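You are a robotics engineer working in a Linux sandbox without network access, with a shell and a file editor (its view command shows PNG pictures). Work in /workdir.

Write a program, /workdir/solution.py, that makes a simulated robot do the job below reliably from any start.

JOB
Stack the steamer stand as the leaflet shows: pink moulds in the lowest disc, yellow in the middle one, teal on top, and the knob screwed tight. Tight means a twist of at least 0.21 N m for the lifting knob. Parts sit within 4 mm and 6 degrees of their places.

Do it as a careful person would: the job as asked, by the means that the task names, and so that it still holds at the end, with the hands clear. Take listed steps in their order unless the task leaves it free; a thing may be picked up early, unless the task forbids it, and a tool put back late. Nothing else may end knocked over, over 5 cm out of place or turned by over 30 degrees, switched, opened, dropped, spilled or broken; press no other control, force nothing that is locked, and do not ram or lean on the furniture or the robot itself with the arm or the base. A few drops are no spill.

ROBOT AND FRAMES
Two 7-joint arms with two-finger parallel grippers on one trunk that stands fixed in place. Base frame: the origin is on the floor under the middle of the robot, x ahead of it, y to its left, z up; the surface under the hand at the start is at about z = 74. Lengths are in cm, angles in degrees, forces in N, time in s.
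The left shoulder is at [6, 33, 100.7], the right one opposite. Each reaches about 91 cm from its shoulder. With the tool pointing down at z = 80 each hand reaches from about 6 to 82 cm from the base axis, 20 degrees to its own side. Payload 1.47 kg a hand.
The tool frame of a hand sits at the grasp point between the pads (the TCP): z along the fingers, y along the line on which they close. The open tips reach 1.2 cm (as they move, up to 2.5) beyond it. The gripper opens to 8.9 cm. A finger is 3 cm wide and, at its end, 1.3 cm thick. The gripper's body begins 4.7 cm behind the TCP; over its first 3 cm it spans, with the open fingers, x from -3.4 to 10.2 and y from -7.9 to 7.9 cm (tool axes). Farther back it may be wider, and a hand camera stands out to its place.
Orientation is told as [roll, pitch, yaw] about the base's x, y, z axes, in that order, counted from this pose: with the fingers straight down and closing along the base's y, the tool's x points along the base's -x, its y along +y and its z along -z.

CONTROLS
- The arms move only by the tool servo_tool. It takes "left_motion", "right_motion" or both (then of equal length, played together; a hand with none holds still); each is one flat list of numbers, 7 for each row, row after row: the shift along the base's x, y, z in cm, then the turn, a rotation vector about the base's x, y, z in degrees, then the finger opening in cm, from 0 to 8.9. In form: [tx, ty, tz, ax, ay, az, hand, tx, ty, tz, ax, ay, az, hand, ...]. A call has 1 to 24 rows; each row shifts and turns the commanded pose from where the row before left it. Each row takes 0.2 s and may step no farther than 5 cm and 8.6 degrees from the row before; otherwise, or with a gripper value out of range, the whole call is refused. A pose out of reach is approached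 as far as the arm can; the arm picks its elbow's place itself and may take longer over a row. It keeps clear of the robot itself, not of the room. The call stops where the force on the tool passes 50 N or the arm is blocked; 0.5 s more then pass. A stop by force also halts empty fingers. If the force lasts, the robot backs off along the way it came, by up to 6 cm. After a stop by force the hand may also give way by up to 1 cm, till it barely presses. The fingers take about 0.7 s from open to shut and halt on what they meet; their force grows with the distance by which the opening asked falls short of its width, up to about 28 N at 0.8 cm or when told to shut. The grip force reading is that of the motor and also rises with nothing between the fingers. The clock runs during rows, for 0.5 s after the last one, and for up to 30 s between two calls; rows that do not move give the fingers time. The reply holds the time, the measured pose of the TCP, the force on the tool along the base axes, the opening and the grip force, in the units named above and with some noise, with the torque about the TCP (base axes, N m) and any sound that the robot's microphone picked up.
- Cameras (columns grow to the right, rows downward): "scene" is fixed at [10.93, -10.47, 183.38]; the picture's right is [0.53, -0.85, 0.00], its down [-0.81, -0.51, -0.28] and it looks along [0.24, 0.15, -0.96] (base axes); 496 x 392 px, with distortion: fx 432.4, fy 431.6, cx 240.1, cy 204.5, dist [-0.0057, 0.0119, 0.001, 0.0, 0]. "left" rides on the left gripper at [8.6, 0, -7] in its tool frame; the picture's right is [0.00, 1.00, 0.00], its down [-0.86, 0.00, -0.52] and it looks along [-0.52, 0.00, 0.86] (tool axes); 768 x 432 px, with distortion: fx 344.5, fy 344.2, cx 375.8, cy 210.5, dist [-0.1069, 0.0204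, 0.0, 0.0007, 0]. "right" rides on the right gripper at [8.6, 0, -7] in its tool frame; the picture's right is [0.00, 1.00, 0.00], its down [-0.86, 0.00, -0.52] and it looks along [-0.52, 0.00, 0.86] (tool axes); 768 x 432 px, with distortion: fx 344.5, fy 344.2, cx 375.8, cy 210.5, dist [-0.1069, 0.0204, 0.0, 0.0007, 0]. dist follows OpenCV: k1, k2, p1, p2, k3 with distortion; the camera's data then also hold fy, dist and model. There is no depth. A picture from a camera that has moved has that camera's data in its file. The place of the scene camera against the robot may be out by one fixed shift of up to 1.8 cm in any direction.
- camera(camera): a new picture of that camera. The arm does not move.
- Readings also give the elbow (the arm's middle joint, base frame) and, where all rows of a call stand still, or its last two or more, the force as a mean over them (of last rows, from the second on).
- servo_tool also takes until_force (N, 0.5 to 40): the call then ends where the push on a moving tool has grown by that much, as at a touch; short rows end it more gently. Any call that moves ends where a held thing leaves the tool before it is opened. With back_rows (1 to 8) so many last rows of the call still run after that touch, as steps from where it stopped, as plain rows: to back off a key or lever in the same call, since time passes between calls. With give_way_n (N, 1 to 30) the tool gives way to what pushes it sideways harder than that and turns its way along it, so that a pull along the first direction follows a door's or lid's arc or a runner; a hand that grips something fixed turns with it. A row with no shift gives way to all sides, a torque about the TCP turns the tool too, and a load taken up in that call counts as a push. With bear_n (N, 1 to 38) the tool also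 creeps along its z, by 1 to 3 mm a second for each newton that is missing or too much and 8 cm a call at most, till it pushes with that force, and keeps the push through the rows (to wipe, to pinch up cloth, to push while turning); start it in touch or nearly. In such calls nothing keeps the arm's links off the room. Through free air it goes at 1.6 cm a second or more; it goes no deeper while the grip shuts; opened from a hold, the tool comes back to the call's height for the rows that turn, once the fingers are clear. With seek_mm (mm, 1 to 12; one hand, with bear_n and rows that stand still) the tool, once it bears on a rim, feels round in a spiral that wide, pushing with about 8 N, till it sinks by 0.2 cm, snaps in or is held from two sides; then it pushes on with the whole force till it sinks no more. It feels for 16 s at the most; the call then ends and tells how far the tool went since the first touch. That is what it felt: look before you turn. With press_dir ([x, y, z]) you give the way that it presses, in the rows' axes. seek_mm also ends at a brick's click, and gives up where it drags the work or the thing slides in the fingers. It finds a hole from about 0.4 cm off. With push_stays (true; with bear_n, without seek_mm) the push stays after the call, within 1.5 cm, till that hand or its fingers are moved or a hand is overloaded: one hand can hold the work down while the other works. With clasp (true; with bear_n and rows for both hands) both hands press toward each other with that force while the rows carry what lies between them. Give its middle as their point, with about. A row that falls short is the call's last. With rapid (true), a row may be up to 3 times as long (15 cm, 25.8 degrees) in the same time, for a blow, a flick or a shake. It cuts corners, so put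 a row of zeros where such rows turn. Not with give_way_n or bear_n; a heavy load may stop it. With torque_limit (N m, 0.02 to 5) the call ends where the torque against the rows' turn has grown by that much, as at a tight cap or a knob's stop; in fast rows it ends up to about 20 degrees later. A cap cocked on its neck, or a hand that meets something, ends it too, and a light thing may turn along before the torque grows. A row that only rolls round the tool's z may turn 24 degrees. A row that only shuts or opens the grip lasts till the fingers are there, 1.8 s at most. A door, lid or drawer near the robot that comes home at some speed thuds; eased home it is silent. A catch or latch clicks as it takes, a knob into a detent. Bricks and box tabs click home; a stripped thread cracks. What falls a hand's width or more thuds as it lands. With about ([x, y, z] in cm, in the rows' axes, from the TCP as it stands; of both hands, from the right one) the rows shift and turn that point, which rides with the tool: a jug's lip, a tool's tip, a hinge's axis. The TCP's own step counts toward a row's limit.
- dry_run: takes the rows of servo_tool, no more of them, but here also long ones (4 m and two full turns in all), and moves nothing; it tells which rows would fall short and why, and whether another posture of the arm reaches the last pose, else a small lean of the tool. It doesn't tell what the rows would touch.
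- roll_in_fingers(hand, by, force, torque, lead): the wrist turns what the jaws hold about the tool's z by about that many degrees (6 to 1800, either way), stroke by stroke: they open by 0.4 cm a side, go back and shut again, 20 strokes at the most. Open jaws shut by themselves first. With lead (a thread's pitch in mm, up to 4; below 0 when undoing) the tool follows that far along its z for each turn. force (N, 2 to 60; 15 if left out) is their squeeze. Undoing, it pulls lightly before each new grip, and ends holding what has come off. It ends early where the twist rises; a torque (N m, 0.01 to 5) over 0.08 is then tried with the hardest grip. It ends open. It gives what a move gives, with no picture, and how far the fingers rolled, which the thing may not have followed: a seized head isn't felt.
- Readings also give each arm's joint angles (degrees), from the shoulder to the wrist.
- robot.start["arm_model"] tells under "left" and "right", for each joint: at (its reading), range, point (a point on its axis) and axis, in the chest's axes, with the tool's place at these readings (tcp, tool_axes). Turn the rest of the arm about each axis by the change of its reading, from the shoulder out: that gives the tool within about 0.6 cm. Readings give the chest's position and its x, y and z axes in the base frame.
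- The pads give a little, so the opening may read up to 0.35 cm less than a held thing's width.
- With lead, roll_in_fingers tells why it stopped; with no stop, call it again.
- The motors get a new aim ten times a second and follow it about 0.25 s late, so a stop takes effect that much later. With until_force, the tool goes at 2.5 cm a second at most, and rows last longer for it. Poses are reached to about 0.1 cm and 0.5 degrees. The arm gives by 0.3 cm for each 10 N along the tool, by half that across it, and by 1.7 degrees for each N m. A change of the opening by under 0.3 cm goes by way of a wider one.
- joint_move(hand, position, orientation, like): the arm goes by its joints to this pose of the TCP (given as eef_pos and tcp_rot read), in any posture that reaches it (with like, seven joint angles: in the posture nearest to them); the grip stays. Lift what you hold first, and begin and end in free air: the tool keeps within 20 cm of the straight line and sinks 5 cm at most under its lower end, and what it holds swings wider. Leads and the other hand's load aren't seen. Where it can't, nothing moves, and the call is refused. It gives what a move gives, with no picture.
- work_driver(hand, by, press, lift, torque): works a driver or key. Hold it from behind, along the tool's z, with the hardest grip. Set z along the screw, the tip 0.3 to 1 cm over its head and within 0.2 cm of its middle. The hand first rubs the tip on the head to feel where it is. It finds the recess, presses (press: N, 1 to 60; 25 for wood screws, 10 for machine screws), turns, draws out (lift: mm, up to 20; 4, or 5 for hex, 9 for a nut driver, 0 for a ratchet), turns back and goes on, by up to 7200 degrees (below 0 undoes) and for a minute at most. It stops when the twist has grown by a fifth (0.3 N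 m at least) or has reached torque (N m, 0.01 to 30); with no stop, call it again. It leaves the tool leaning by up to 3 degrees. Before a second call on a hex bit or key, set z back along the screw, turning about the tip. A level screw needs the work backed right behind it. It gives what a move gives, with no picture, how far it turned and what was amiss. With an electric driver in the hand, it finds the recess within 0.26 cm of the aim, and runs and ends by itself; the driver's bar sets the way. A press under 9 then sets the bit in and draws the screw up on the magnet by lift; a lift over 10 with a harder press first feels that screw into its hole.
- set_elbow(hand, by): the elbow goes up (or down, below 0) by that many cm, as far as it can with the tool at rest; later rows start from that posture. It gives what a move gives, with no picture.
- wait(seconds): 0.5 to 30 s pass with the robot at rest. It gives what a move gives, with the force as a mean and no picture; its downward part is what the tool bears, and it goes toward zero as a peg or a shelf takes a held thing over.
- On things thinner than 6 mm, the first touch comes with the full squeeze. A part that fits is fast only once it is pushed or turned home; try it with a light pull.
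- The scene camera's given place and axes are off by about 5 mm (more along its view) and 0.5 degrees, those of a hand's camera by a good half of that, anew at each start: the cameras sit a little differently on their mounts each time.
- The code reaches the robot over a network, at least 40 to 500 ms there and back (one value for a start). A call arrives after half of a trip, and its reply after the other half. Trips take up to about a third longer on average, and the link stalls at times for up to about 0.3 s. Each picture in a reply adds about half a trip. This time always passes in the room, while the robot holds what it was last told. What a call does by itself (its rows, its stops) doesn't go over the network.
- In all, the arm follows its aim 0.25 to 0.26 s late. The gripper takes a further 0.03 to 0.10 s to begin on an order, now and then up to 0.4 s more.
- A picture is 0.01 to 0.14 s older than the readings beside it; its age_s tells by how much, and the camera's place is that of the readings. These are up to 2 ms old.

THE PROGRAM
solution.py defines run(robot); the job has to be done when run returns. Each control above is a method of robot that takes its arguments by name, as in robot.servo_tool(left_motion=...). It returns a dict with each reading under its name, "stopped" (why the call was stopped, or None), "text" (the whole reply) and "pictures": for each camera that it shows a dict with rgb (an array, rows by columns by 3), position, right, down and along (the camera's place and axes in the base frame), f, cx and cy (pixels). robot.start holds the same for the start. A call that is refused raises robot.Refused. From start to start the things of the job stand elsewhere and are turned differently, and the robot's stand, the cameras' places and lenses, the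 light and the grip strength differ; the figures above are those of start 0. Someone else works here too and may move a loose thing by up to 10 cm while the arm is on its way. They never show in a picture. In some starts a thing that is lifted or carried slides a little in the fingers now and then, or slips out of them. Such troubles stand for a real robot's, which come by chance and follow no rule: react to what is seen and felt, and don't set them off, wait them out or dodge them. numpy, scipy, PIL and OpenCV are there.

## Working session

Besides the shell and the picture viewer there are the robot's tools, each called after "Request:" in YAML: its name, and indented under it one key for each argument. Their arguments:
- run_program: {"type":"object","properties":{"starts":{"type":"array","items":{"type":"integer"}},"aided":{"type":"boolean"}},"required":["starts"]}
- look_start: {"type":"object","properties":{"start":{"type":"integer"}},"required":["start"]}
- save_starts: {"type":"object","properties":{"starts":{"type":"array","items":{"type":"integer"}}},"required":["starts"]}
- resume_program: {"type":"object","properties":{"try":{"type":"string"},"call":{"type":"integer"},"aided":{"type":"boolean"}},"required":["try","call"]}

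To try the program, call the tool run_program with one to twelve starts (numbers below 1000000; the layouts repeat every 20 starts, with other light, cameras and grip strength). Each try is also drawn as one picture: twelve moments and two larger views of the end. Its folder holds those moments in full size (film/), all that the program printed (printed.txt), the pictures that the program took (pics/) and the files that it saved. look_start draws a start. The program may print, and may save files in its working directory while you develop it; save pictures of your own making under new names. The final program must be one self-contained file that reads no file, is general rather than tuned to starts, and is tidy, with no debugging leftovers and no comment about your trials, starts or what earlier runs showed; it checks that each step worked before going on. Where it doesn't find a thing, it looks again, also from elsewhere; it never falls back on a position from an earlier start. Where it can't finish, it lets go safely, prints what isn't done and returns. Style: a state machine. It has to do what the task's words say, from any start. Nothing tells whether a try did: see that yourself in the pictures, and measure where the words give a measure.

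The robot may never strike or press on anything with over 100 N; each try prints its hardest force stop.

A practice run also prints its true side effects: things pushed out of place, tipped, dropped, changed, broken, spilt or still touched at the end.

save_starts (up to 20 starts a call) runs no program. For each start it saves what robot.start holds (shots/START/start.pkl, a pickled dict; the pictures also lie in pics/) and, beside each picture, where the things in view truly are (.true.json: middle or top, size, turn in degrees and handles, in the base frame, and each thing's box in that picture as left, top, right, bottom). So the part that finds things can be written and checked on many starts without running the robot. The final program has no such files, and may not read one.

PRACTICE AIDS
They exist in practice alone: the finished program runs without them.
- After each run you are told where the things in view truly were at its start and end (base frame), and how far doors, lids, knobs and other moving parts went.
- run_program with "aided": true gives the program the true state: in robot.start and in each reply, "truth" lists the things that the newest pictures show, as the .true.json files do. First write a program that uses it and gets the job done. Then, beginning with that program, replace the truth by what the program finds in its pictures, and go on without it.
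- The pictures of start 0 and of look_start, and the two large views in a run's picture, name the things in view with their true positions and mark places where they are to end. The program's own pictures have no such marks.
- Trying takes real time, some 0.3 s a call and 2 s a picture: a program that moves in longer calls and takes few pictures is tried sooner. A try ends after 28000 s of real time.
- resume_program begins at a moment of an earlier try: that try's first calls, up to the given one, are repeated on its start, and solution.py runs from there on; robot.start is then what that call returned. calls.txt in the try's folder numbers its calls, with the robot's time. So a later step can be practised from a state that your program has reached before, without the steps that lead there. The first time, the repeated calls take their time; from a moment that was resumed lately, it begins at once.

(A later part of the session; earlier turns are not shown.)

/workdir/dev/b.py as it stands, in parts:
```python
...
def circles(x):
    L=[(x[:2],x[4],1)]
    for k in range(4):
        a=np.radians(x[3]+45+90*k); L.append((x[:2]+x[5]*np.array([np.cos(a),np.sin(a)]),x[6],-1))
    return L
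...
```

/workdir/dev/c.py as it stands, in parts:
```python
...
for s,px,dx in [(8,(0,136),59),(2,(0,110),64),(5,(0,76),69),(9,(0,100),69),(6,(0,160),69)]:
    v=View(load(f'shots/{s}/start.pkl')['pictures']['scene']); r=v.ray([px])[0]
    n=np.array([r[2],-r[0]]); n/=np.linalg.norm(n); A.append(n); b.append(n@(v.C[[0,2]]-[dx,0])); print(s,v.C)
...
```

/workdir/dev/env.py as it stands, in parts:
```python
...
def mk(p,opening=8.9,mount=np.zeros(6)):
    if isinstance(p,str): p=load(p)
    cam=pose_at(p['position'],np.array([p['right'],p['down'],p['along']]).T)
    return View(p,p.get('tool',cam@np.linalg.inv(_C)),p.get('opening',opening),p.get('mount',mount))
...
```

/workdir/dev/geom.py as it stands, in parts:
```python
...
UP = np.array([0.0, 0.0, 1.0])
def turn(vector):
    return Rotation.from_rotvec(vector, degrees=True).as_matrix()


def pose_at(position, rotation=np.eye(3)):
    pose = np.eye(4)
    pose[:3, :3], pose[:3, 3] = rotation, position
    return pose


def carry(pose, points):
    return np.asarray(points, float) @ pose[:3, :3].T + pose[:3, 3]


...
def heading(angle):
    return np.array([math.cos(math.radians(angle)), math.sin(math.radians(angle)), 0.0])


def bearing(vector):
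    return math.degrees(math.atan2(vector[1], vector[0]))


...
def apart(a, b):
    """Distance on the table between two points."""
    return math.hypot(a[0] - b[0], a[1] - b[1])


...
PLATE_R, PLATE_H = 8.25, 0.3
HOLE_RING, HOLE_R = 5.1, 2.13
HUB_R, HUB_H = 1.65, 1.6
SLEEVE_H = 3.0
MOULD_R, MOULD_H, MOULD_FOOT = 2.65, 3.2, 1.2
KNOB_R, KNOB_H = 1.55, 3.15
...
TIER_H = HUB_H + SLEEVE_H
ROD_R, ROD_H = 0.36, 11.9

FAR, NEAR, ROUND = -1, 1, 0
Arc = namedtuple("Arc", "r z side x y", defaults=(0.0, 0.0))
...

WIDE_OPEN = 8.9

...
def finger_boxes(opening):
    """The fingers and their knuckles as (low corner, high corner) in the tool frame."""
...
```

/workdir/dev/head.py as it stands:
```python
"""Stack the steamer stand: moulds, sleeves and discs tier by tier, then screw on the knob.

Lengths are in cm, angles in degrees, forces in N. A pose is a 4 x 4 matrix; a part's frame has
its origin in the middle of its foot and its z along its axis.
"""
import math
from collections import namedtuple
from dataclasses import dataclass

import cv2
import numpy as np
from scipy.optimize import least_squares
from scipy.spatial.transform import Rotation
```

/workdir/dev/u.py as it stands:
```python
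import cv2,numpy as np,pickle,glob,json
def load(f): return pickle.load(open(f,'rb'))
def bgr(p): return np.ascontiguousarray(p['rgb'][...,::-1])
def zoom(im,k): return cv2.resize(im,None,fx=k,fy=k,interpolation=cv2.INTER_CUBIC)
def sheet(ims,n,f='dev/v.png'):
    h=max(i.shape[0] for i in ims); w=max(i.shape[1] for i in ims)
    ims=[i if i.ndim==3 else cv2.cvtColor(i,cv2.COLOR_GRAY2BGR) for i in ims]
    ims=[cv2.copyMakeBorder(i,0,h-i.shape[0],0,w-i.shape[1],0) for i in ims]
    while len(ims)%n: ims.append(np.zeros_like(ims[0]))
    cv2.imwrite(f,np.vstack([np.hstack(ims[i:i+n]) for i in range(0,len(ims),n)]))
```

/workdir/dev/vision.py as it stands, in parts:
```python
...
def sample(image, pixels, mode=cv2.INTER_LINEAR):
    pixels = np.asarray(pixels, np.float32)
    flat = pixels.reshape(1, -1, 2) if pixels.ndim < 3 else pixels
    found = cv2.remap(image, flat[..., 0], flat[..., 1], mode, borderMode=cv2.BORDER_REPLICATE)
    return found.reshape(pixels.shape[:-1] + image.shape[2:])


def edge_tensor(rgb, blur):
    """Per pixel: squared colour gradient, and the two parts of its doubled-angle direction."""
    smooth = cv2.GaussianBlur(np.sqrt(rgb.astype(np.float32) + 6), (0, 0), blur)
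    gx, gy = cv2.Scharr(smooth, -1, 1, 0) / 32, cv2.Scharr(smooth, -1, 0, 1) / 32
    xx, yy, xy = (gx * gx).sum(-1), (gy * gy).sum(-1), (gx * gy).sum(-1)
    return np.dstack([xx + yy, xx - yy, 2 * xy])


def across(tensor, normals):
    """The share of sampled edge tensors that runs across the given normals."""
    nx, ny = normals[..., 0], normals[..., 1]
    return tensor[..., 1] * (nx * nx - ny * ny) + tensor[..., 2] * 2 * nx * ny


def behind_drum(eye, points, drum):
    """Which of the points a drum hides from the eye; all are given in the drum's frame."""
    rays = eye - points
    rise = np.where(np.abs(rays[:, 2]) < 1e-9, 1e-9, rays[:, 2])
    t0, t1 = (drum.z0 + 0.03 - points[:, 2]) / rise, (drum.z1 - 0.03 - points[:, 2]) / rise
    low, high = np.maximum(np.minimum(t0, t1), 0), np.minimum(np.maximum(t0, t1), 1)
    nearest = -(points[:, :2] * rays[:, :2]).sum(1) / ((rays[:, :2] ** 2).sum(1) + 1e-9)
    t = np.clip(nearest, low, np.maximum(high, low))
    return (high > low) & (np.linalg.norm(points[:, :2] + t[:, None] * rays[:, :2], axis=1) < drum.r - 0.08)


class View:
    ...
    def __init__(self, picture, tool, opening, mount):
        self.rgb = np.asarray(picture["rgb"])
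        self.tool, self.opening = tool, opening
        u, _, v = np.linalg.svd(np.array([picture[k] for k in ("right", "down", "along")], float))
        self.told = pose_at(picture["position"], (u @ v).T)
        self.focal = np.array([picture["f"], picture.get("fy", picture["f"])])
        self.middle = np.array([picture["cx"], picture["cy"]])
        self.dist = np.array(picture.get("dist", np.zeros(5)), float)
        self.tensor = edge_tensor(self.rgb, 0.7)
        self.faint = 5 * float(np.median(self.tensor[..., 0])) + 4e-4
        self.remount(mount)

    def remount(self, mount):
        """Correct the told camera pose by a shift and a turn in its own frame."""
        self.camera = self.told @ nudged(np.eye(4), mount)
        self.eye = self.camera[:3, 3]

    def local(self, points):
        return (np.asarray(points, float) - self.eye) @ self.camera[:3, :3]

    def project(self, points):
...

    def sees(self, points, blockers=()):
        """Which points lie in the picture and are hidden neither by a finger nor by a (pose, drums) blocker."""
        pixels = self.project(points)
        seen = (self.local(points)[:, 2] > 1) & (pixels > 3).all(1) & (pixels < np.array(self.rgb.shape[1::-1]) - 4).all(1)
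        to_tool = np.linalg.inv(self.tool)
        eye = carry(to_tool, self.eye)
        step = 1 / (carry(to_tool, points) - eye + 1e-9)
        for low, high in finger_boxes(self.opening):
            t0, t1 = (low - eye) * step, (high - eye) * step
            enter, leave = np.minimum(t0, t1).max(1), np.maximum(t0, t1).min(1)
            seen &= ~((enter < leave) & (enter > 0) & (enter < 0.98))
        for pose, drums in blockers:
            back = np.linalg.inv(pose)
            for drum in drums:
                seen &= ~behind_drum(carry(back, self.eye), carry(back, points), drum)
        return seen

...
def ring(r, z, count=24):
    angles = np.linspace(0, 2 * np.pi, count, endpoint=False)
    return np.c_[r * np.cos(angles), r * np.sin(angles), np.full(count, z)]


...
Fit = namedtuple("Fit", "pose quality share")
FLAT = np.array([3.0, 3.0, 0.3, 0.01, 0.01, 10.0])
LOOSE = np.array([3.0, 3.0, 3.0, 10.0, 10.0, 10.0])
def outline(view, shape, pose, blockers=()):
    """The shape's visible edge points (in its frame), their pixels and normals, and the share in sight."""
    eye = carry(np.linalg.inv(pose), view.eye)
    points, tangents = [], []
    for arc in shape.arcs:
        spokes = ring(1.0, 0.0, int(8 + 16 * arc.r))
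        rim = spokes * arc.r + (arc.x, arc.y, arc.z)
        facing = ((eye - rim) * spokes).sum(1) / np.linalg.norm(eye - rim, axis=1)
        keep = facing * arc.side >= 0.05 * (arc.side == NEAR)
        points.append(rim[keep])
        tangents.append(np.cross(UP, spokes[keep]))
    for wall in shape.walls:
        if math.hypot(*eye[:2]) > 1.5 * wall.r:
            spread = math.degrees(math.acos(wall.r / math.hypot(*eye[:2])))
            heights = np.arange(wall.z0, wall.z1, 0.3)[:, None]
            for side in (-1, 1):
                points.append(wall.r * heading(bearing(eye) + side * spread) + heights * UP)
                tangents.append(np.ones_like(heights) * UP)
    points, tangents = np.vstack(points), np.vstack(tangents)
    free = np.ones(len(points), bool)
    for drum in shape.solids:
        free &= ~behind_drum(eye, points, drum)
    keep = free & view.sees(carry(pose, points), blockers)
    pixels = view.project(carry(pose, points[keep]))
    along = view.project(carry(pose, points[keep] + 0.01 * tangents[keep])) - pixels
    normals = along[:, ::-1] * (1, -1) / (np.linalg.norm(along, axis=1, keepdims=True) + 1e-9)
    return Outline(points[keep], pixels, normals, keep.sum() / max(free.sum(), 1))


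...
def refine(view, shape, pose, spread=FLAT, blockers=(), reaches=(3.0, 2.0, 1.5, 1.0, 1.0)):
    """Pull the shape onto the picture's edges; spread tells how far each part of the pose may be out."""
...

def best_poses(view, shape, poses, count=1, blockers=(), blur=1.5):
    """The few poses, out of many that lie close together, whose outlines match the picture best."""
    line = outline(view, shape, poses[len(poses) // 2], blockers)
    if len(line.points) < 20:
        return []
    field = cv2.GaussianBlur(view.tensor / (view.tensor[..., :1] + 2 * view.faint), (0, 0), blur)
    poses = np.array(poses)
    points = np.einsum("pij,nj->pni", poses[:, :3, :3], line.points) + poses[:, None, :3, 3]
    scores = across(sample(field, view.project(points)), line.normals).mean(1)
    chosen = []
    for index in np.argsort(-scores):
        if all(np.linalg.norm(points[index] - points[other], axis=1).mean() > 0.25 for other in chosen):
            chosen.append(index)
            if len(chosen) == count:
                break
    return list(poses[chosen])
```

View /workdir/dev/v.png

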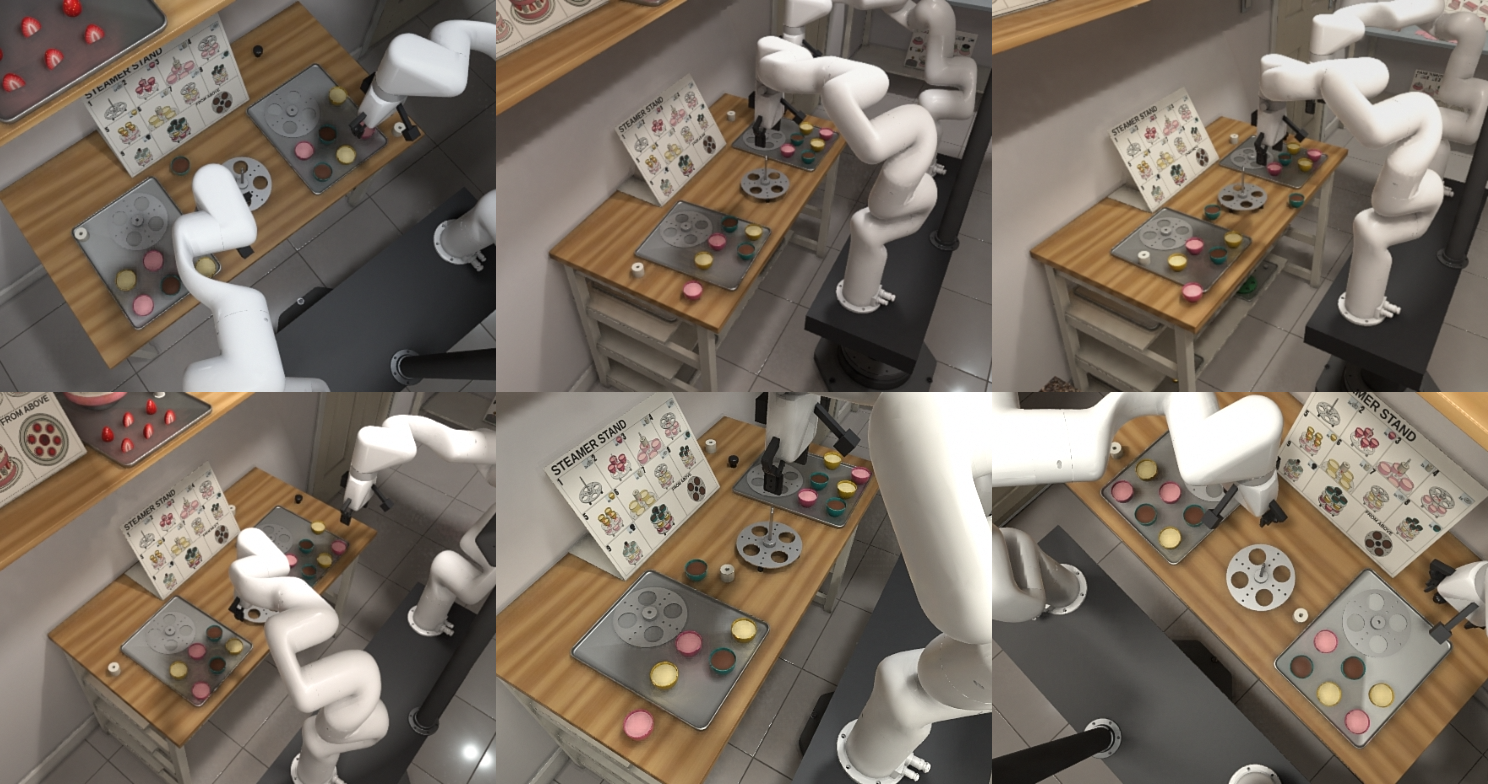

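```bash
cd /workdir && python3 - <<'E'
import re
g=open('dev/geom.py').read()
a=g.index('FAR, NEAR, ROUND'); b=g.index('WIDE_OPEN')
g=g[:a]+'''LEAFLET_WIDTH, LEAFLET_DEPTH, LEAFLET_H = 42.0, 14.7, 26.3

FAR, NEAR, ROUND = -1, 1, 0
Arc = namedtuple("Arc", "r z side x y", defaults=(0.0, 0.0))
Drum = namedtuple("Drum", "r z0 z1 x y", defaults=(0.0, 0.0))
Shape = namedtuple("Shape", "arcs walls solids")

MOULD = Shape([Arc(2.63, 3.2, FAR), Arc(2.5, 2.52, FAR), Arc(2.56, 3.11, NEAR), Arc(2.55, 1.24, NEAR)],
              [], [Drum(2.55, 1.25, 2.5), Drum(1.9, 0.0, 1.25)])
SLEEVE = Shape([Arc(1.64, 3.0, ROUND), Arc(1.63, 0.08, NEAR), Arc(BORE_R, 2.91, FAR)],
               [Drum(1.65, 0.2, 2.8)], [Drum(1.65, 0.0, 2.85)])
KNOB = Shape([Arc(1.49, 2.95, FAR), Arc(1.53, 1.8, NEAR), Arc(0.97, 0.1, NEAR)],
             [Drum(1.55, 1.9, 2.8), Drum(0.95, 0.2, 1.7)], [Drum(1.52, 1.8, 2.9)])


def hole_place(hole):
    """Where a mould's foot is when it sits in one of the four holes, in the plate's frame."""
    return HOLE_RING * heading(90 * hole) + (PLATE_H - MOULD_FOOT) * UP


def shifted(shape, by):
    x, y, z = by
    drums = [[Drum(d.r, d.z0 + z, d.z1 + z, x, y) for d in group] for group in (shape.walls, shape.solids)]
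    return Shape([Arc(a.r, a.z + z, a.side, x, y) for a in shape.arcs], *drums)


def plate_shape(filled=(), sleeve=False, rod=0.0):
    """A plate with moulds in the filled holes, perhaps a sleeve on its hub, and a rod up to the given height."""
    arcs = [Arc(PLATE_R, PLATE_H, FAR), Arc(PLATE_R, 0.0, NEAR), Arc(HUB_R, PLATE_H, NEAR)]
    shape = Shape(arcs, [], [Drum(PLATE_R, 0.0, PLATE_H), Drum(HUB_R, PLATE_H, HUB_H)])
    extras = [shifted(MOULD, hole_place(hole)) for hole in filled]
    for hole in range(4):
        arcs += [Arc(0.25, PLATE_H, ROUND, *(r * heading(90 * hole + 45))[:2]) for r in (3.6, 5.4, 7.2)]
        if hole not in filled:
            arcs.append(Arc(HOLE_R, PLATE_H, ROUND, *hole_place(hole)[:2]))
    if sleeve:
        extras.append(shifted(SLEEVE._replace(arcs=SLEEVE.arcs[:1]), HUB_H * UP))
    else:
        arcs.append(Arc(HUB_R, HUB_H, ROUND))
    if rod:
        foot = TIER_H if sleeve else HUB_H
        extras.append(Shape([], [Drum(ROD_R, foot + 0.3, rod - THREAD_H)], [Drum(ROD_R + 0.15, foot - 0.1, rod)]))
    else:
        arcs.append(Arc(BORE_R, HUB_H, ROUND))
    return Shape(*(sum(groups, []) for groups in zip(shape, *extras)))


Kind = namedtuple("Kind", "shape radius height")
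COLOURS = ("pink", "yellow", "teal")
KINDS = {"sleeve": Kind(SLEEVE, HUB_R, SLEEVE_H), "knob": Kind(KNOB, KNOB_R, KNOB_H),
         "disc": Kind(plate_shape(), PLATE_R, HUB_H), **{c: Kind(MOULD, MOULD_R, MOULD_H) for c in COLOURS}}

'''+g[b:]
g=g.replace('ROD_R, ROD_H = 0.36, 11.9\n\n','ROD_R, ROD_H, THREAD_H, BORE_R = 0.35, 11.9, 1.3, 0.43\n')
open('dev/geom.py','w').write(g)
v=open('dev/vision.py').read()
v=v.replace('''    rays = eye - points
    rise =''','''    rays, points = eye - points, points - (drum.x, drum.y, 0.0)
    rise =''')
v=v.replace('''        if math.hypot(*eye[:2]) > 1.5 * wall.r:
            spread = math.degrees(math.acos(wall.r / math.hypot(*eye[:2])))
            heights = np.arange(wall.z0, wall.z1, 0.3)[:, None]
''','''        if math.hypot(*eye[:2]) > 1.5 * wall.r:
            spread = math.degrees(math.acos(wall.r / math.hypot(*eye[:2])))
            heights = np.arange(wall.z0, wall.z1, 0.3)[:, None]
''')
open('dev/vision.py','w').write(v)
E
cat > dev/find.py <<'E'
# ---------------------------------------------------------------- finding things

CELL = 0.25


def circle_spots(view, circles, count):
    """The likeliest places on the table for an upright thing with these (radius, z) circles."""
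    height = view.eye[2] - circles[0][1]
    axis = view.camera[:3, 2]
    centre = view.eye + axis * height / max(-axis[2], 0.6)
    steps = np.arange(-1.3 * height, 1.3 * height, CELL)
    x, y = np.meshgrid(centre[0] + steps, centre[1] + steps)
    soft = cv2.GaussianBlur(view.rgb, (0, 0), max(0.3 * CELL * view.focal[0] / height, 0.3))
    votes = np.zeros(x.shape, np.float32)
    for radius, z in circles:
        pixels = view.project(np.dstack([x, y, np.full_like(x, z)]))
        inside = ((pixels > 2) & (pixels < np.array(view.rgb.shape[1::-1]) - 3)).all(-1)
        tensor = edge_tensor(sample(soft, pixels), 0.8)
        field = tensor / (tensor[..., :1] + 2 * view.faint) * inside[..., None]
        cells = np.arange(-math.ceil(radius / CELL) - 3, math.ceil(radius / CELL) + 4)
        u, v = np.meshgrid(cells, cells)
        band = np.exp(-0.5 * (np.hypot(u, v) - radius / CELL) ** 2)
        for channel, wave in ((1, np.cos), (2, np.sin)):
            kernel = band * wave(2 * np.arctan2(v, u)) / band.sum()
            votes += cv2.filter2D(field[..., channel], -1, kernel, borderType=cv2.BORDER_CONSTANT) / len(circles)
    peaks = (votes == cv2.dilate(votes, np.ones((9, 9)))) & (votes > 0.12)
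    order = np.argsort(-votes[peaks])[:count]
    return list(zip(x[peaks][order], y[peaks][order]))


def fit_plate(view, shape, x, y, z, period, blockers=()):
    """Fit a plate of unknown turn near the given place."""
    fits = []
    for first in range(0, period, 30):
        poses = [pose_at((x + dx, y + dy, z), turn(UP * yaw)) for yaw in range(first, first + 30, 4)
                 for dx in (-0.3, 0.0, 0.3) for dy in (-0.3, 0.0, 0.3)]
        fits += [refine(view, shape, pose, FLAT, blockers) for pose in best_poses(view, shape, poses, blockers)]
    return max(fits, key=lambda fit: fit.quality, default=NO_FIT)


def find_plates(view, shape, z, hub_height, period=90, blockers=(), count=3):
    spots = circle_spots(view, [(PLATE_R, z + PLATE_H), (HUB_R, z + hub_height)], count)
    return [fit_plate(view, shape, x, y, z, period, blockers) for x, y in spots]


def tints(colours):
    """Median log ratios of red to green and of blue to green."""
    red, green, blue = np.log(colours + 4).T
    return float(np.median(red - green)), float(np.median(blue - green))


def mould_colour(view, pose, blockers=()):
    """Tell a mould by the colour of its wall; None if it has none of the three."""
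    wall = view.colours(carry(pose, ring(MOULD_R - 0.1, MOULD_H - 0.15, 48)), blockers)
    if len(wall) < 10:
        return None
    red, blue = tints(wall)
    if red < -0.35:
        return "teal"
    if red > 0.35 and blue > -0.25:
        return "pink"
    return "yellow" if blue < -0.9 and red < 0.5 else None


def brightness(view, pose, r, z, blockers=()):
    """How bright a ring on a part is, against the picture as a whole."""
    colours = view.colours(carry(pose, ring(r, z)), blockers)
    return float(np.median(colours) / view.level) if len(colours) > 5 else float("nan")
E
python3 - <<'E'
v=open('/workdir/dev/vision.py').read()
a=v.index('def best_poses')
v=v[:a]+'''def best_poses(view, shape, poses, blockers=(), count=1):
    """The few poses, out of many that lie close together, whose outlines match the picture best."""
    line = outline(view, shape, poses[len(poses) // 2], blockers)
    if len(line.points) < 20:
        return []
    poses = np.array(poses)
    points = np.einsum("pij,nj->pni", poses[:, :3, :3], line.points) + poses[:, None, :3, 3]
    scores = across(sample(view.field, view.project(points)), line.normals).mean(1)
    chosen = []
    for index in np.argsort(-scores):
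        if all(np.linalg.norm(points[index] - points[other], axis=1).mean() > 0.25 for other in chosen):
            chosen.append(index)
            if len(chosen) == count:
                break
    return list(poses[chosen])
'''
v=v.replace('''        self.remount(mount)

''','''        self.field = cv2.GaussianBlur(self.tensor / (self.tensor[..., :1] + 2 * self.faint), (0, 0), 1.5)
        self.level = float(np.percentile(self.rgb.max(-1), 70))
        self.remount(mount)

''',1)
v=v.replace('FLAT = np','NO_FIT = Fit(np.eye(4), 0.0, 0.0)\nFLAT = np')
open('/workdir/dev/vision.py','w').write(v)
E
cat > dev/e1.py <<'E'
from env import *
import time
rows=[]
for d in sorted(glob.glob('runs/00[56]_start*')):
    T=load(d+'/start.pkl')['truth']
    for n in ['SL1','SR1','SL2','SR2','CL1']:
        p=load(f'{d}/{n}.pkl'); v=mk(p); TT=p['reply']['truth']+T
        def near(pose):
            k=min(TT,key=lambda t:apart(t['centre'],pose[:3,3])); e=apart(k['centre'],pose[:3,3])
            return (k['name'].replace(' cake mould','').split()[-1],e,pose[2,3]-k['foot_top_z'][0]) if e<1.2 else ('-',e,0)
        t0=time.time()
        for nm,sh,circ,cnt in [('mould',MOULD,[(2.6,77.4)],12),('sleeve',SLEEVE,[(1.63,77.2),(0.43,77.1)],5),('knob',KNOB,[(1.5,76.6)],6)]:
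            for rank,(x,y) in enumerate(circle_spots(v,circ,cnt)):
                f=refine(v,sh,pose_at((x,y,74.2)))
                wall=v.colours(carry(f.pose,ring(2.55,3.05,48))) if nm=='mould' else v.colours(carry(f.pose,ring(1.0,3.0)))
                tt=tints(wall) if len(wall)>5 else (0,0)
                rows.append((d[-2:],n,nm,rank,f.quality,f.share,*near(f.pose),*tt,brightness(v,f.pose,1.0,3.0),*f.pose[:3,3]))
        for nm,sh,z in [('disc',plate_shape(),74.3),('stand',plate_shape(rod=ROD_H),76.0)]:
            for rank,f in enumerate(find_plates(v,sh,z,HUB_H)):
                a=near(f.pose)
                rows.append((d[-2:],n,nm,rank,f.quality,f.share,*a,0,0,0,*f.pose[:3,3]))
    print(d,round(time.time()-t0,2),end='; ')
pickle.dump(rows,open('dev/rows.pkl','wb'))
E
time python3 dev/e1.py && python3 - <<'E'
import pickle,numpy as np,collections
np.set_printoptions(precision=2,suppress=True,linewidth=170)
R=pickle.load(open('/workdir/dev/rows.pkl','rb'))
G=collections.defaultdict(list)
for r in R:
    if r[5]>0.6: G[(r[2],r[6])].append([r[3],r[4],r[7],r[8],r[9],r[10],r[11]])
for k in sorted(G):
    a=np.array(G[k]); print(k,len(a),'rank max',a[:,0].max(),'q',np.percentile(a[:,1],[0,10,50,90,100]),'err',np.percentile(a[:,2],[50,100]),'red',np.percentile(a[:,4],[0,100]),'blue',np.percentile(a[:,5],[0,100]),'br',np.nanpercentile(a[:,6],[0,100]))
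E
```

```text
runs/005_start21 1.64; runs/005_start22 1.66; runs/005_start26 1.6; runs/005_start30 1.65; runs/006_start20 1.68; runs/006_start23 1.61; runs/006_start25 1.78; runs/006_start27 1.65; runs/006_start28 2.5; runs/006_start29 1.63; runs/006_start31 1.84; runs/006_start32 1.86; runs/006_start34 1.93; runs/006_start35 1.75; runs/006_start36 2.97; runs/006_start39 1.88; ('disc', '-') 90 rank max 2.0 q [0.16 0.2  0.26 0.32 0.58] err [ 5.08 50.03] red [0. 0.] blue [0. 0.] br [0. 0.]
('disc', 'disc') 73 rank max 2.0 q [0.66 0.76 0.87 0.9  0.92] err [0.28 0.75] red [0. 0.] blue [0. 0.] br [0. 0.]
('disc', 'pink') 7 rank max 2.0 q [0.21 0.21 0.23 0.25 0.25] err [0.68 0.9 ] red [0. 0.] blue [0. 0.] br [0. 0.]
('disc', 'sleeve') 39 rank max 2.0 q [0.18 0.21 0.25 0.3  0.34] err [0.7 1.2] red [0. 0.] blue [0. 0.] br [0. 0.]
('disc', 'stand') 22 rank max 2.0 q [0.29 0.32 0.76 0.81 0.82] err [0.42 0.97] red [0. 0.] blue [0. 0.] br [0. 0.]
('disc', 'yellow') 3 rank max 2.0 q [0.18 0.18 0.19 0.24 0.25] err [0.32 0.69] red [0. 0.] blue [0. 0.] br [0. 0.]
('knob', '-') 259 rank max 5.0 q [0.24 0.32 0.46 0.79 0.95] err [11.59 48.63] red [-0.65  0.9 ] blue [-0.53  0.22] br [0.14 1.46]
('knob', 'disc') 41 rank max 5.0 q [0.45 0.54 0.64 0.8  0.88] err [0.52 1.13] red [-0.07  0.1 ] blue [-0.12  0.04] br [0.82 1.43]
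('knob', 'pink') 55 rank max 5.0 q [0.23 0.33 0.38 0.47 0.59] err [0.65 1.18] red [0.18 0.42] blue [-0.08  0.07] br [0.76 1.34]
('knob', 'sleeve') 50 rank max 1.0 q [0.39 0.42 0.5  0.62 0.72] err [0.34 1.2 ] red [-0.04  0.11] blue [-0.2  0. ] br [0.83 1.65]
('knob', 'yellow') 65 rank max 5.0 q [0.18 0.3  0.37 0.45 0.53] err [0.56 1.09] red [0.   0.16] blue [-0.42 -0.24] br [0.78 1.7 ]
('mould', '-') 610 rank max 11.0 q [0.16 0.23 0.32 0.42 0.89] err [ 6.76 46.24] red [-0.91  0.36] blue [-0.54  0.04] br [0.14 1.46]
('mould', 'pink') 99 rank max 11.0 q [0.36 0.61 0.78 0.85 0.89] err [0.31 1.12] red [0.08 0.79] blue [-0.09  0.27] br [0.67 1.34]
('mould', 'sleeve') 17 rank max 11.0 q [0.22 0.26 0.3  0.41 0.54] err [1.02 1.16] red [-0.04  0.33] blue [-0.51 -0.02] br [0.71 1.32]
('mould', 'teal') 71 rank max 8.0 q [0.31 0.51 0.77 0.88 0.92] err [0.4  1.18] red [-0.8   0.04] blue [-0.26  0.  ] br [0.24 0.53]
('mould', 'yellow') 99 rank max 5.0 q [0.4  0.57 0.78 0.83 0.88] err [0.3  1.02] red [0.04 0.27] blue [-1.16 -0.1 ] br [0.8  1.69]
('sleeve', '-') 249 rank max 4.0 q [0.18 0.27 0.39 0.54 0.77] err [10.12 46.64] red [-0.42  0.52] blue [-0.72  0.05] br [0.15 1.49]
('sleeve', 'disc') 39 rank max 4.0 q [0.43 0.48 0.56 0.63 0.7 ] err [0.65 1.16] red [-0.07  0.1 ] blue [-0.12  0.05] br [0.77 1.43]
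('sleeve', 'pink') 16 rank max 4.0 q [0.29 0.3  0.35 0.44 0.5 ] err [0.92 1.17] red [0.27 0.4 ] blue [-0.06  0.06] br [0.99 1.27]
('sleeve', 'sleeve') 53 rank max 1.0 q [0.76 0.8  0.88 0.94 0.95] err [0.38 1.18] red [-0.04  0.1 ] blue [-0.16  0.  ] br [0.82 1.65]
('sleeve', 'stand') 4 rank max 3.0 q [0.36 0.37 0.41 0.5  0.53] err [0.7  0.84] red [-0.03  0.04] blue [-0.12  0.01] br [0.77 0.91]
('sleeve', 'yellow') 20 rank max 4.0 q [0.31 0.34 0.37 0.42 0.44] err [0.71 1.18] red [-0.    0.16] blue [-0.38 -0.25] br [1.16 1.65]
('stand', '-') 92 rank max 2.0 q [0.17 0.19 0.24 0.33 0.73] err [ 4.75 46.82] red [0. 0.] blue [0. 0.] br [0. 0.]
('stand', 'disc') 47 rank max 2.0 q [0.33 0.7  0.84 0.88 0.91] err [0.32 0.96] red [0. 0.] blue [0. 0.] br [0. 0.]
('stand', 'pink') 7 rank max 2.0 q [0.17 0.2  0.23 0.26 0.27] err [0.88 1.02] red [0. 0.] blue [0. 0.] br [0. 0.]
('stand', 'sleeve') 42 rank max 2.0 q [0.2  0.21 0.24 0.28 0.32] err [0.54 1.2 ] red [0. 0.] blue [0. 0.] br [0. 0.]
('stand', 'stand') 32 rank max 2.0 q [0.32 0.76 0.83 0.87 0.88] err [0.27 1.04] red [0. 0.] blue [0. 0.] br [0. 0.]
('stand', 'teal') 2 rank max 2.0 q [0.2  0.21 0.23 0.26 0.26] err [0.67 0.79] red [0. 0.] blue [0. 0.] br [0. 0.]
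('stand', 'yellow') 14 rank max 2.0 q [0.17 0.17 0.19 0.22 0.25] err [0.48 1.07] red [0. 0.] blue [0. 0.] br [0. 0.]
real	2m41.780s
user	2m42.112s
sys	0m0.872s
```

```bash
cd /workdir && python3 - <<'E'
s=open('dev/find.py').read()
a=s.index('def tints')
s=s[:a]+'''def tints(colours):
    """Log ratios of red to green and of blue to green."""
    logs = np.log(colours + 4)
    return logs[:, [0, 2]] - logs[:, [1]]


def mould_colour(view, pose, blockers=()):
    """Tell a mould by the colour of its wall; None if it has none of the three."""
    points = np.vstack([ring(r, z, 36) for r, z in ((2.6, 3.15), (2.56, 2.85), (2.6, 2.2))])
    wall = tints(view.colours(carry(pose, points), blockers))
    if len(wall) < 20:
        return None
    red, blue = wall.T
    shares = {"teal": np.mean((red < -0.35) & (blue > -0.4)), "pink": np.mean((red > 0.45) & (blue > -0.2)),
              "yellow": np.mean((blue < -1.05) & (red < 0.5))}
    colour = max(shares, key=shares.get)
    return (colour,shares[colour]) if shares[colour] > 0.0 else None


def brightness(view, pose, r, z, blockers=()):
    """How bright a ring on a part is, against the picture as a whole."""
    colours = view.colours(carry(pose, ring(r, z)), blockers)
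    return float(np.median(colours) / view.level) if len(colours) > 5 else float("nan")


def leaflet_point(across_it, up_it):
    """A point of the leaflet in its own frame, from cm to the left of its middle and cm up from its foot."""
    slant = math.hypot(LEAFLET_DEPTH, LEAFLET_H)
    return up_it * LEAFLET_DEPTH / slant, across_it, up_it * LEAFLET_H / slant


def find_leaflet(views):
    """The pose of the leaflet's foot: where white paper lies inside its border and not outside."""
    def border(inset):
        half = LEAFLET_WIDTH / 2 - inset
        return np.array([leaflet_point(y, inset) for y in np.linspace(-19, 19, 14)]
                        + [leaflet_point(side * half, up) for side in (-1, 1) for up in np.linspace(2, 20, 8)])

    papers = [cv2.GaussianBlur(np.log(view.rgb[..., 2].astype(np.float32) + 10), (0, 0), 1.5) for view in views]
    best, score = np.array([68.0, 0.0, 0.0]), 0.0
    for step, counts in ((1.0, (26, 24, 3)), (0.3, (5, 5, 5))):
        axes = [centre + size * np.arange(-n, n + 1) for centre, size, n in zip(best, (step, step, 3 * step), counts)]
        tries = np.stack(np.meshgrid(*axes), -1).reshape(-1, 3)
        turns, places = turn(tries[:, 2:] * UP), np.c_[tries[:, :2], np.full(len(tries), TABLE_Z)]
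        scores = np.zeros(len(tries))
        for view, paper in zip(views, papers):
            inner, outer = (view.project(np.einsum("pij,nj->pni", turns, border(inset)) + places[:, None])
                            for inset in (step + 0.2, -step - 0.2))
            contrast = np.tanh(2 * (sample(paper, inner) - sample(paper, outer)))
            scores += (contrast * (view.frames(inner) & view.frames(outer))).sum(1)
        best, score = tries[scores.argmax()], scores.max()
    return pose_at((best[0], best[1], TABLE_Z), turn(best[2] * UP)), score
'''
s=s.replace("inside = ((pixels > 2) & (pixels < np.array(view.rgb.shape[1::-1]) - 3)).all(-1)\n        ","").replace("* inside[..., None]","* view.frames(pixels)[..., None]")
open('dev/find.py','w').write(s)
v=open('dev/vision.py').read()
v=v.replace('''    def sees(self''','''    def frames(self, pixels):
        return ((pixels > 3) & (pixels < np.array(self.rgb.shape[1::-1]) - 4)).all(-1)

    def sees(self''')
v=v.replace('''        pixels = self.project(points)
        seen = (self.local(points)[:, 2] > 1) & (pixels > 3).all(1) & (pixels < np.array(self.rgb.shape[1::-1]) - 4).all(1)
''','''        seen = (self.local(points)[:, 2] > 1) & self.frames(self.project(points))
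''')
open('dev/vision.py','w').write(v)
E
cat > dev/e2.py <<'E'
from env import *
import time
ims=[]
for d in sorted(glob.glob('runs/00[56]_start*')):
    T=load(d+'/start.pkl')['truth']
    vs=[mk(f'{d}/{n}.pkl') for n in ['SL1','SR1','CL1']]
    t0=time.time(); pose,sc=find_leaflet(vs)
    D=np.array([t['centre'] for t in T if 'disc' in t['name']])
    print(d[-2:],pose[:2,3],round(bearing(pose[:3,0]),1),round(sc,1),'rel discs',pose[:2,3]-D.mean(0)[:2],round(time.time()-t0,1))
    v=vs[1]; im=bgr(load(f'{d}/SR1.pkl'))
    c=[leaflet_point(y,u) for y,u in [(-21,25)]+[(-21,u) for u in range(24,-1,-3)]+[(y,0) for y in range(-21,22,3)]]
    cv2.polylines(im,[v.project(carry(pose,c)).astype(np.int32)],False,(0,0,255),1)
    ims.append(cv2.resize(im,None,fx=.5,fy=.5,interpolation=cv2.INTER_AREA))
sheet(ims,4)
E
python3 dev/e2.py
```

```text
21 [75.6  7. ] 0.0 36.9 rel discs [11.95  1.1 ] 1.8
22 [76.3  8.1] -0.9 30.7 rel discs [13.35  3.6 ] 1.9
26 [80.3 -4.7] 0.3 33.9 rel discs [11.85 -2.7 ] 1.5
30 [70.6  1.3] -1.8 34.4 rel discs [12.35  1.85] 1.4
20 [65.6  1. ] 1.2 41.8 rel discs [11.85 -1.45] 1.3
23 [74.6  5.6] -1.5 41.0 rel discs [12.05 -3.45] 1.5
25 [79.6  5.9] 0.0 40.1 rel discs [10.6 -0.1] 1.3
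27 [70.  -4.5] 0.6 39.3 rel discs [11.  -0.5] 1.3
28 [70.9  0.1] 0.0 37.0 rel discs [12.5  -2.65] 1.5
29 [80.2 11.1] 0.0 41.3 rel discs [11.2  0.1] 1.3
31 [75.4 -2.4] 0.3 35.9 rel discs [11.7 -8.1] 1.4
32 [ 70.8 -11.3] 0.0 42.6 rel discs [11.8 -7.3] 1.4
34 [65.   5.6] 2.1 43.0 rel discs [11.  -0.4] 1.4
35 [70.5 -0.1] -0.6 32.4 rel discs [11.9   8.15] 1.5
36 [75.6  3.7] 0.9 31.2 rel discs [11.6 -2.3] 1.8
39 [74.8 -9. ] 0.9 45.3 rel discs [10.8  0. ] 1.8
```

View /workdir/dev/v.png

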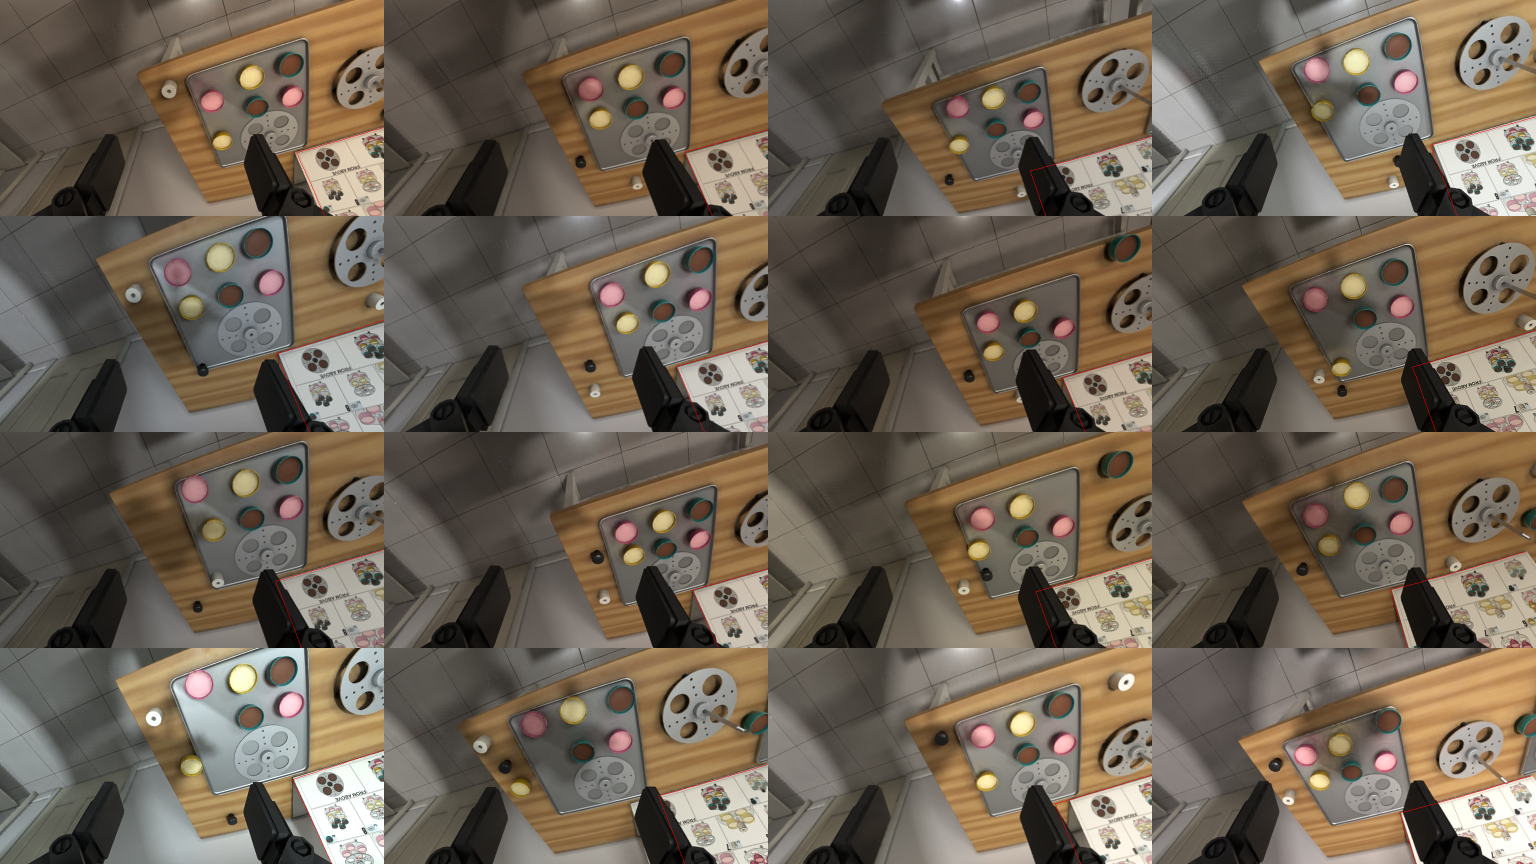

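```bash
cd /workdir && python3 - <<'E'
v=open('dev/vision.py').read()
v=v.replace('''        self.remount(mount)

''','''        self.remount(mount)
        self.beyond_fingers = np.zeros(self.rgb.shape[:2], np.uint8)
        self.beyond_fingers[4:-4, 4:-4] = 1
        for box in finger_boxes(opening):
            corners = self.project(carry(tool, list(itertools.product(*zip(*box)))))
            cv2.fillConvexPoly(self.beyond_fingers, cv2.convexHull(corners.astype(np.int32)), 0)

''',1)
v=v.replace('''    def frames(self, pixels):
        return ((pixels > 3) & (pixels < np.array(self.rgb.shape[1::-1]) - 4)).all(-1)
''','''    def shows_room(self, pixels):
        """Which pixels lie in the picture and off the fingers."""
        return sample(self.beyond_fingers, pixels, cv2.INTER_NEAREST) > 0
''')
v=v.replace('''        seen = (self.local(points)[:, 2] > 1) & self.frames(self.project(points))
''','''        pixels, size = self.project(points), np.array(self.rgb.shape[1::-1])
        seen = (self.local(points)[:, 2] > 1) & ((pixels > 3) & (pixels < size - 4)).all(1)
''')
open('dev/vision.py','w').write(v)
s=open('dev/find.py').read().replace('view.frames','view.shows_room')
open('dev/find.py','w').write(s)
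h=open('dev/head.py').read().replace('import math','import itertools\nimport math')
open('dev/head.py','w').write(h)
e=open('dev/e2.py').read().replace("['SL1','SR1','CL1']","['SL1','SR1','SL2','SR2']").replace("v=vs[1]; im=bgr(load(f'{d}/SR1.pkl'))","v=vs[3]; im=bgr(load(f'{d}/SR2.pkl')); LF[d]=pose").replace("ims=[]","ims=[];LF={}")+"pickle.dump(LF,open('dev/LF.pkl','wb'))\n"
open('dev/e2.py','w').write(e)
E
python3 dev/e2.py
cat > dev/e1.py <<'E'
from env import *
rows=[]; LF=load('dev/LF.pkl')
def behind(leaf,eye,p):
    b=np.linalg.inv(leaf); e,q=carry(b,eye),carry(b,p); n=np.array([LEAFLET_H,0,-LEAFLET_DEPTH])
    if e@n*(q@n)>0: return q@n>0 and abs(q[1])<21
    hit=e+(q-e)*(e@n)/(e@n-q@n); return abs(hit[1])<21 and hit[2]<LEAFLET_H
for d in sorted(glob.glob('runs/00[56]_start*')):
    T=load(d+'/start.pkl')['truth']
    for n in ['SL1','SR1','SL2','SR2','CL1','CR2']:
        p=load(f'{d}/{n}.pkl'); v=mk(p); TT=p['reply']['truth']+T
        def near(pose):
            k=min(TT,key=lambda t:apart(t['centre'],pose[:3,3])); e=apart(k['centre'],pose[:3,3])
            return (k['name'].replace(' cake mould','').split()[-1],e,pose[2,3]-k['foot_top_z'][0]) if e<1.5 else ('-',e,0)
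        for nm,sh,circ,cnt in [('mould',MOULD,[(2.6,77.4)],12),('sleeve',SLEEVE,[(1.63,77.2),(0.43,77.1)],4),('knob',KNOB,[(1.5,76.6)],6)]:
            got=[]
            for rank,(x,y) in enumerate(circle_spots(v,circ,cnt)):
                if behind(LF[d],v.eye,np.array([x,y,76])): continue
                got.append((rank,refine(v,sh,pose_at((x,y,74.2)))))
            got.sort(key=lambda g:-g[1].quality); kept=[]
            for rank,f in got:
                if any(apart(f.pose[:3,3],k)<3 for k in kept) or f.share<0.5: continue
                kept.append(f.pose[:3,3])
                c=mould_colour(v,f.pose) if nm=='mould' else None
                rows.append((d[-2:],n,nm,rank,f.quality,f.share,*near(f.pose),*(c or ('-',0)),brightness(v,f.pose,1.0,3.0),brightness(v,f.pose,0.2,2.9),*f.pose[:3,3]))
pickle.dump(rows,open('dev/rows.pkl','wb'))
E
python3 dev/e1.py; python3 - <<'E'
import pickle,numpy as np,collections
np.set_printoptions(precision=2,suppress=True,linewidth=170)
R=pickle.load(open('/workdir/dev/rows.pkl','rb'))
G=collections.defaultdict(list)
for r in R:
    if r[4]>0.45: G[(r[2],r[6],r[9] if r[10]>0.1 else '-')].append([r[3],r[4],r[7],r[8],r[10],r[11],r[12]])
P=lambda a,p:np.nanpercentile(a,p)
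for k in sorted(G):
    a=np.array(G[k]); print(k,len(a),'rk',a[:,0].max(),'q',P(a[:,1],[0,10,50,100]),'dz',P(a[:,3],[0,50,100]),'share',P(a[:,4],[0,10,50,100]),'br',P(a[:,5],[0,50,100]),P(a[:,6]/a[:,5],[0,50,100]))
E
```

```text
21 [75.7  6.7] -0.9 37.1 rel discs [12.05  0.8 ] 1.5
22 [75.7  8.3] -0.3 34.8 rel discs [12.75  3.8 ] 1.3
26 [80.  -4.7] 0.6 36.2 rel discs [11.55 -2.7 ] 1.4
30 [70.6  2.3] -2.1 42.4 rel discs [12.35  2.85] 1.4
20 [65.6  1.4] 0.9 41.9 rel discs [11.85 -1.05] 1.4
23 [74.7  5.9] -0.9 39.1 rel discs [12.15 -3.15] 1.3
25 [79.7  6. ] -0.3 38.7 rel discs [10.7 -0. ] 1.3
27 [69.9 -4.2] 0.0 41.8 rel discs [10.9 -0.2] 1.3
28 [70.6  1.3] -0.9 33.6 rel discs [12.2  -1.45] 1.4
29 [80.  11.3] 0.0 45.0 rel discs [11.   0.3] 1.4
31 [75.3 -2.6] -0.9 36.7 rel discs [11.6 -8.3] 1.3
32 [ 70.7 -11.3] -0.9 45.9 rel discs [11.7 -7.3] 1.3
34 [65.   5.9] 0.0 47.1 rel discs [11.  -0.1] 1.3
35 [70.  -9.6] -0.3 41.9 rel discs [11.4  -1.35] 1.3
36 [75.3  8.3] 0.9 41.8 rel discs [11.3  2.3] 1.3
39 [74.7 -8.7] -0.3 39.7 rel discs [10.7  0.3] 1.3
('knob', '-', '-') 110 rk 5.0 q [0.45 0.46 0.52 0.95] dz [0. 0. 0.] share [0. 0. 0. 0.] br [0.14 0.46 1.44] [0.39 1.02 1.48]
('knob', 'disc', '-') 39 rk 5.0 q [0.5  0.54 0.64 0.88] dz [-0.22 -0.18 -0.08] share [0. 0. 0. 0.] br [0.82 0.98 1.43] [0.19 0.56 1.18]
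('knob', 'pink', '-') 18 rk 5.0 q [0.45 0.46 0.47 0.59] dz [-0.22 -0.19  0.22] share [0. 0. 0. 0.] br [0.73 1.1  1.26] [0.99 1.01 1.05]
('knob', 'sleeve', '-') 43 rk 2.0 q [0.45 0.48 0.51 0.72] dz [-0.23  0.22  0.32] share [0. 0. 0. 0.] br [0.88 1.29 1.65] [0.34 0.53 1.51]
('knob', 'yellow', '-') 14 rk 5.0 q [0.45 0.46 0.49 0.56] dz [-0.23 -0.19 -0.17] share [0. 0. 0. 0.] br [0.78 1.34 1.5 ] [1.01 1.03 1.27]
('mould', '-', '-') 6 rk 11.0 q [0.46 0.46 0.49 0.57] dz [0. 0. 0.] share [0. 0. 0. 0.] br [0.67 0.72 0.89] [1.02 1.03 1.05]
('mould', '-', 'teal') 37 rk 7.0 q [0.48 0.72 0.8  0.89] dz [0. 0. 0.] share [0.16 0.5  0.58 0.85] br [0.26 0.43 0.51] [0.93 1.03 1.1 ]
('mould', '-', 'yellow') 1 rk 4.0 q [0.71 0.71 0.71 0.71] dz [0. 0. 0.] share [0.4 0.4 0.4 0.4] br [1. 1. 1.] [1.02 1.02 1.02]
('mould', 'pink', 'pink') 126 rk 10.0 q [0.45 0.6  0.78 0.89] dz [-0.33 -0.13  0.38] share [0.15 0.64 0.82 1.  ] br [0.67 1.08 1.34] [0.91 1.01 1.06]
('mould', 'sleeve', '-') 2 rk 11.0 q [0.48 0.49 0.51 0.54] dz [-0.21 -0.01  0.18] share [0. 0. 0. 0.] br [1.01 1.14 1.27] [1.14 1.25 1.36]
('mould', 'teal', '-') 2 rk 7.0 q [0.45 0.46 0.48 0.51] dz [-0.19 -0.13 -0.08] share [0.04 0.04 0.06 0.08] br [0.47 0.47 0.47] [0.99 1.   1.02]
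('mould', 'teal', 'teal') 84 rk 11.0 q [0.47 0.66 0.8  0.92] dz [-0.51 -0.18  0.27] share [0.12 0.35 0.55 0.77] br [0.24 0.41 0.53] [0.99 1.03 1.11]
('mould', 'yellow', '-') 34 rk 5.0 q [0.45 0.53 0.78 0.86] dz [-0.33 -0.14  0.23] share [0.   0.   0.06 0.09] br [0.9  1.39 1.68] [0.98 1.02 1.09]
('mould', 'yellow', 'yellow') 85 rk 10.0 q [0.47 0.71 0.78 0.88] dz [-0.45 -0.13  0.24] share [0.11 0.12 0.23 0.44] br [0.8  1.34 1.69] [0.99 1.02 1.07]
('sleeve', '-', '-') 35 rk 3.0 q [0.45 0.46 0.5  0.82] dz [0. 0. 0.] share [0. 0. 0. 0.] br [0.17 0.58 1.64] [0.43 0.73 2.54]
('sleeve', 'disc', '-') 56 rk 3.0 q [0.45 0.49 0.55 0.7 ] dz [-0.35 -0.25 -0.16] share [0. 0. 0. 0.] br [0.63 0.97 1.48] [0.17 0.47 0.74]
('sleeve', 'pink', '-') 2 rk 3.0 q [0.46 0.46 0.48 0.5 ] dz [-0.17  0.03  0.23] share [0. 0. 0. 0.] br [1.01 1.02 1.03] [1.03 1.03 1.03]
('sleeve', 'sleeve', '-') 59 rk 2.0 q [0.76 0.8  0.88 0.95] dz [-0.21  0.13  0.37] share [0. 0. 0. 0.] br [0.82 1.35 1.65] [0.27 0.43 0.62]
('sleeve', 'stand', '-') 1 rk 3.0 q [0.53 0.53 0.53 0.53] dz [0.21 0.21 0.21] share [0. 0. 0. 0.] br [0.91 0.91 0.91] [0.78 0.78 0.78]
```

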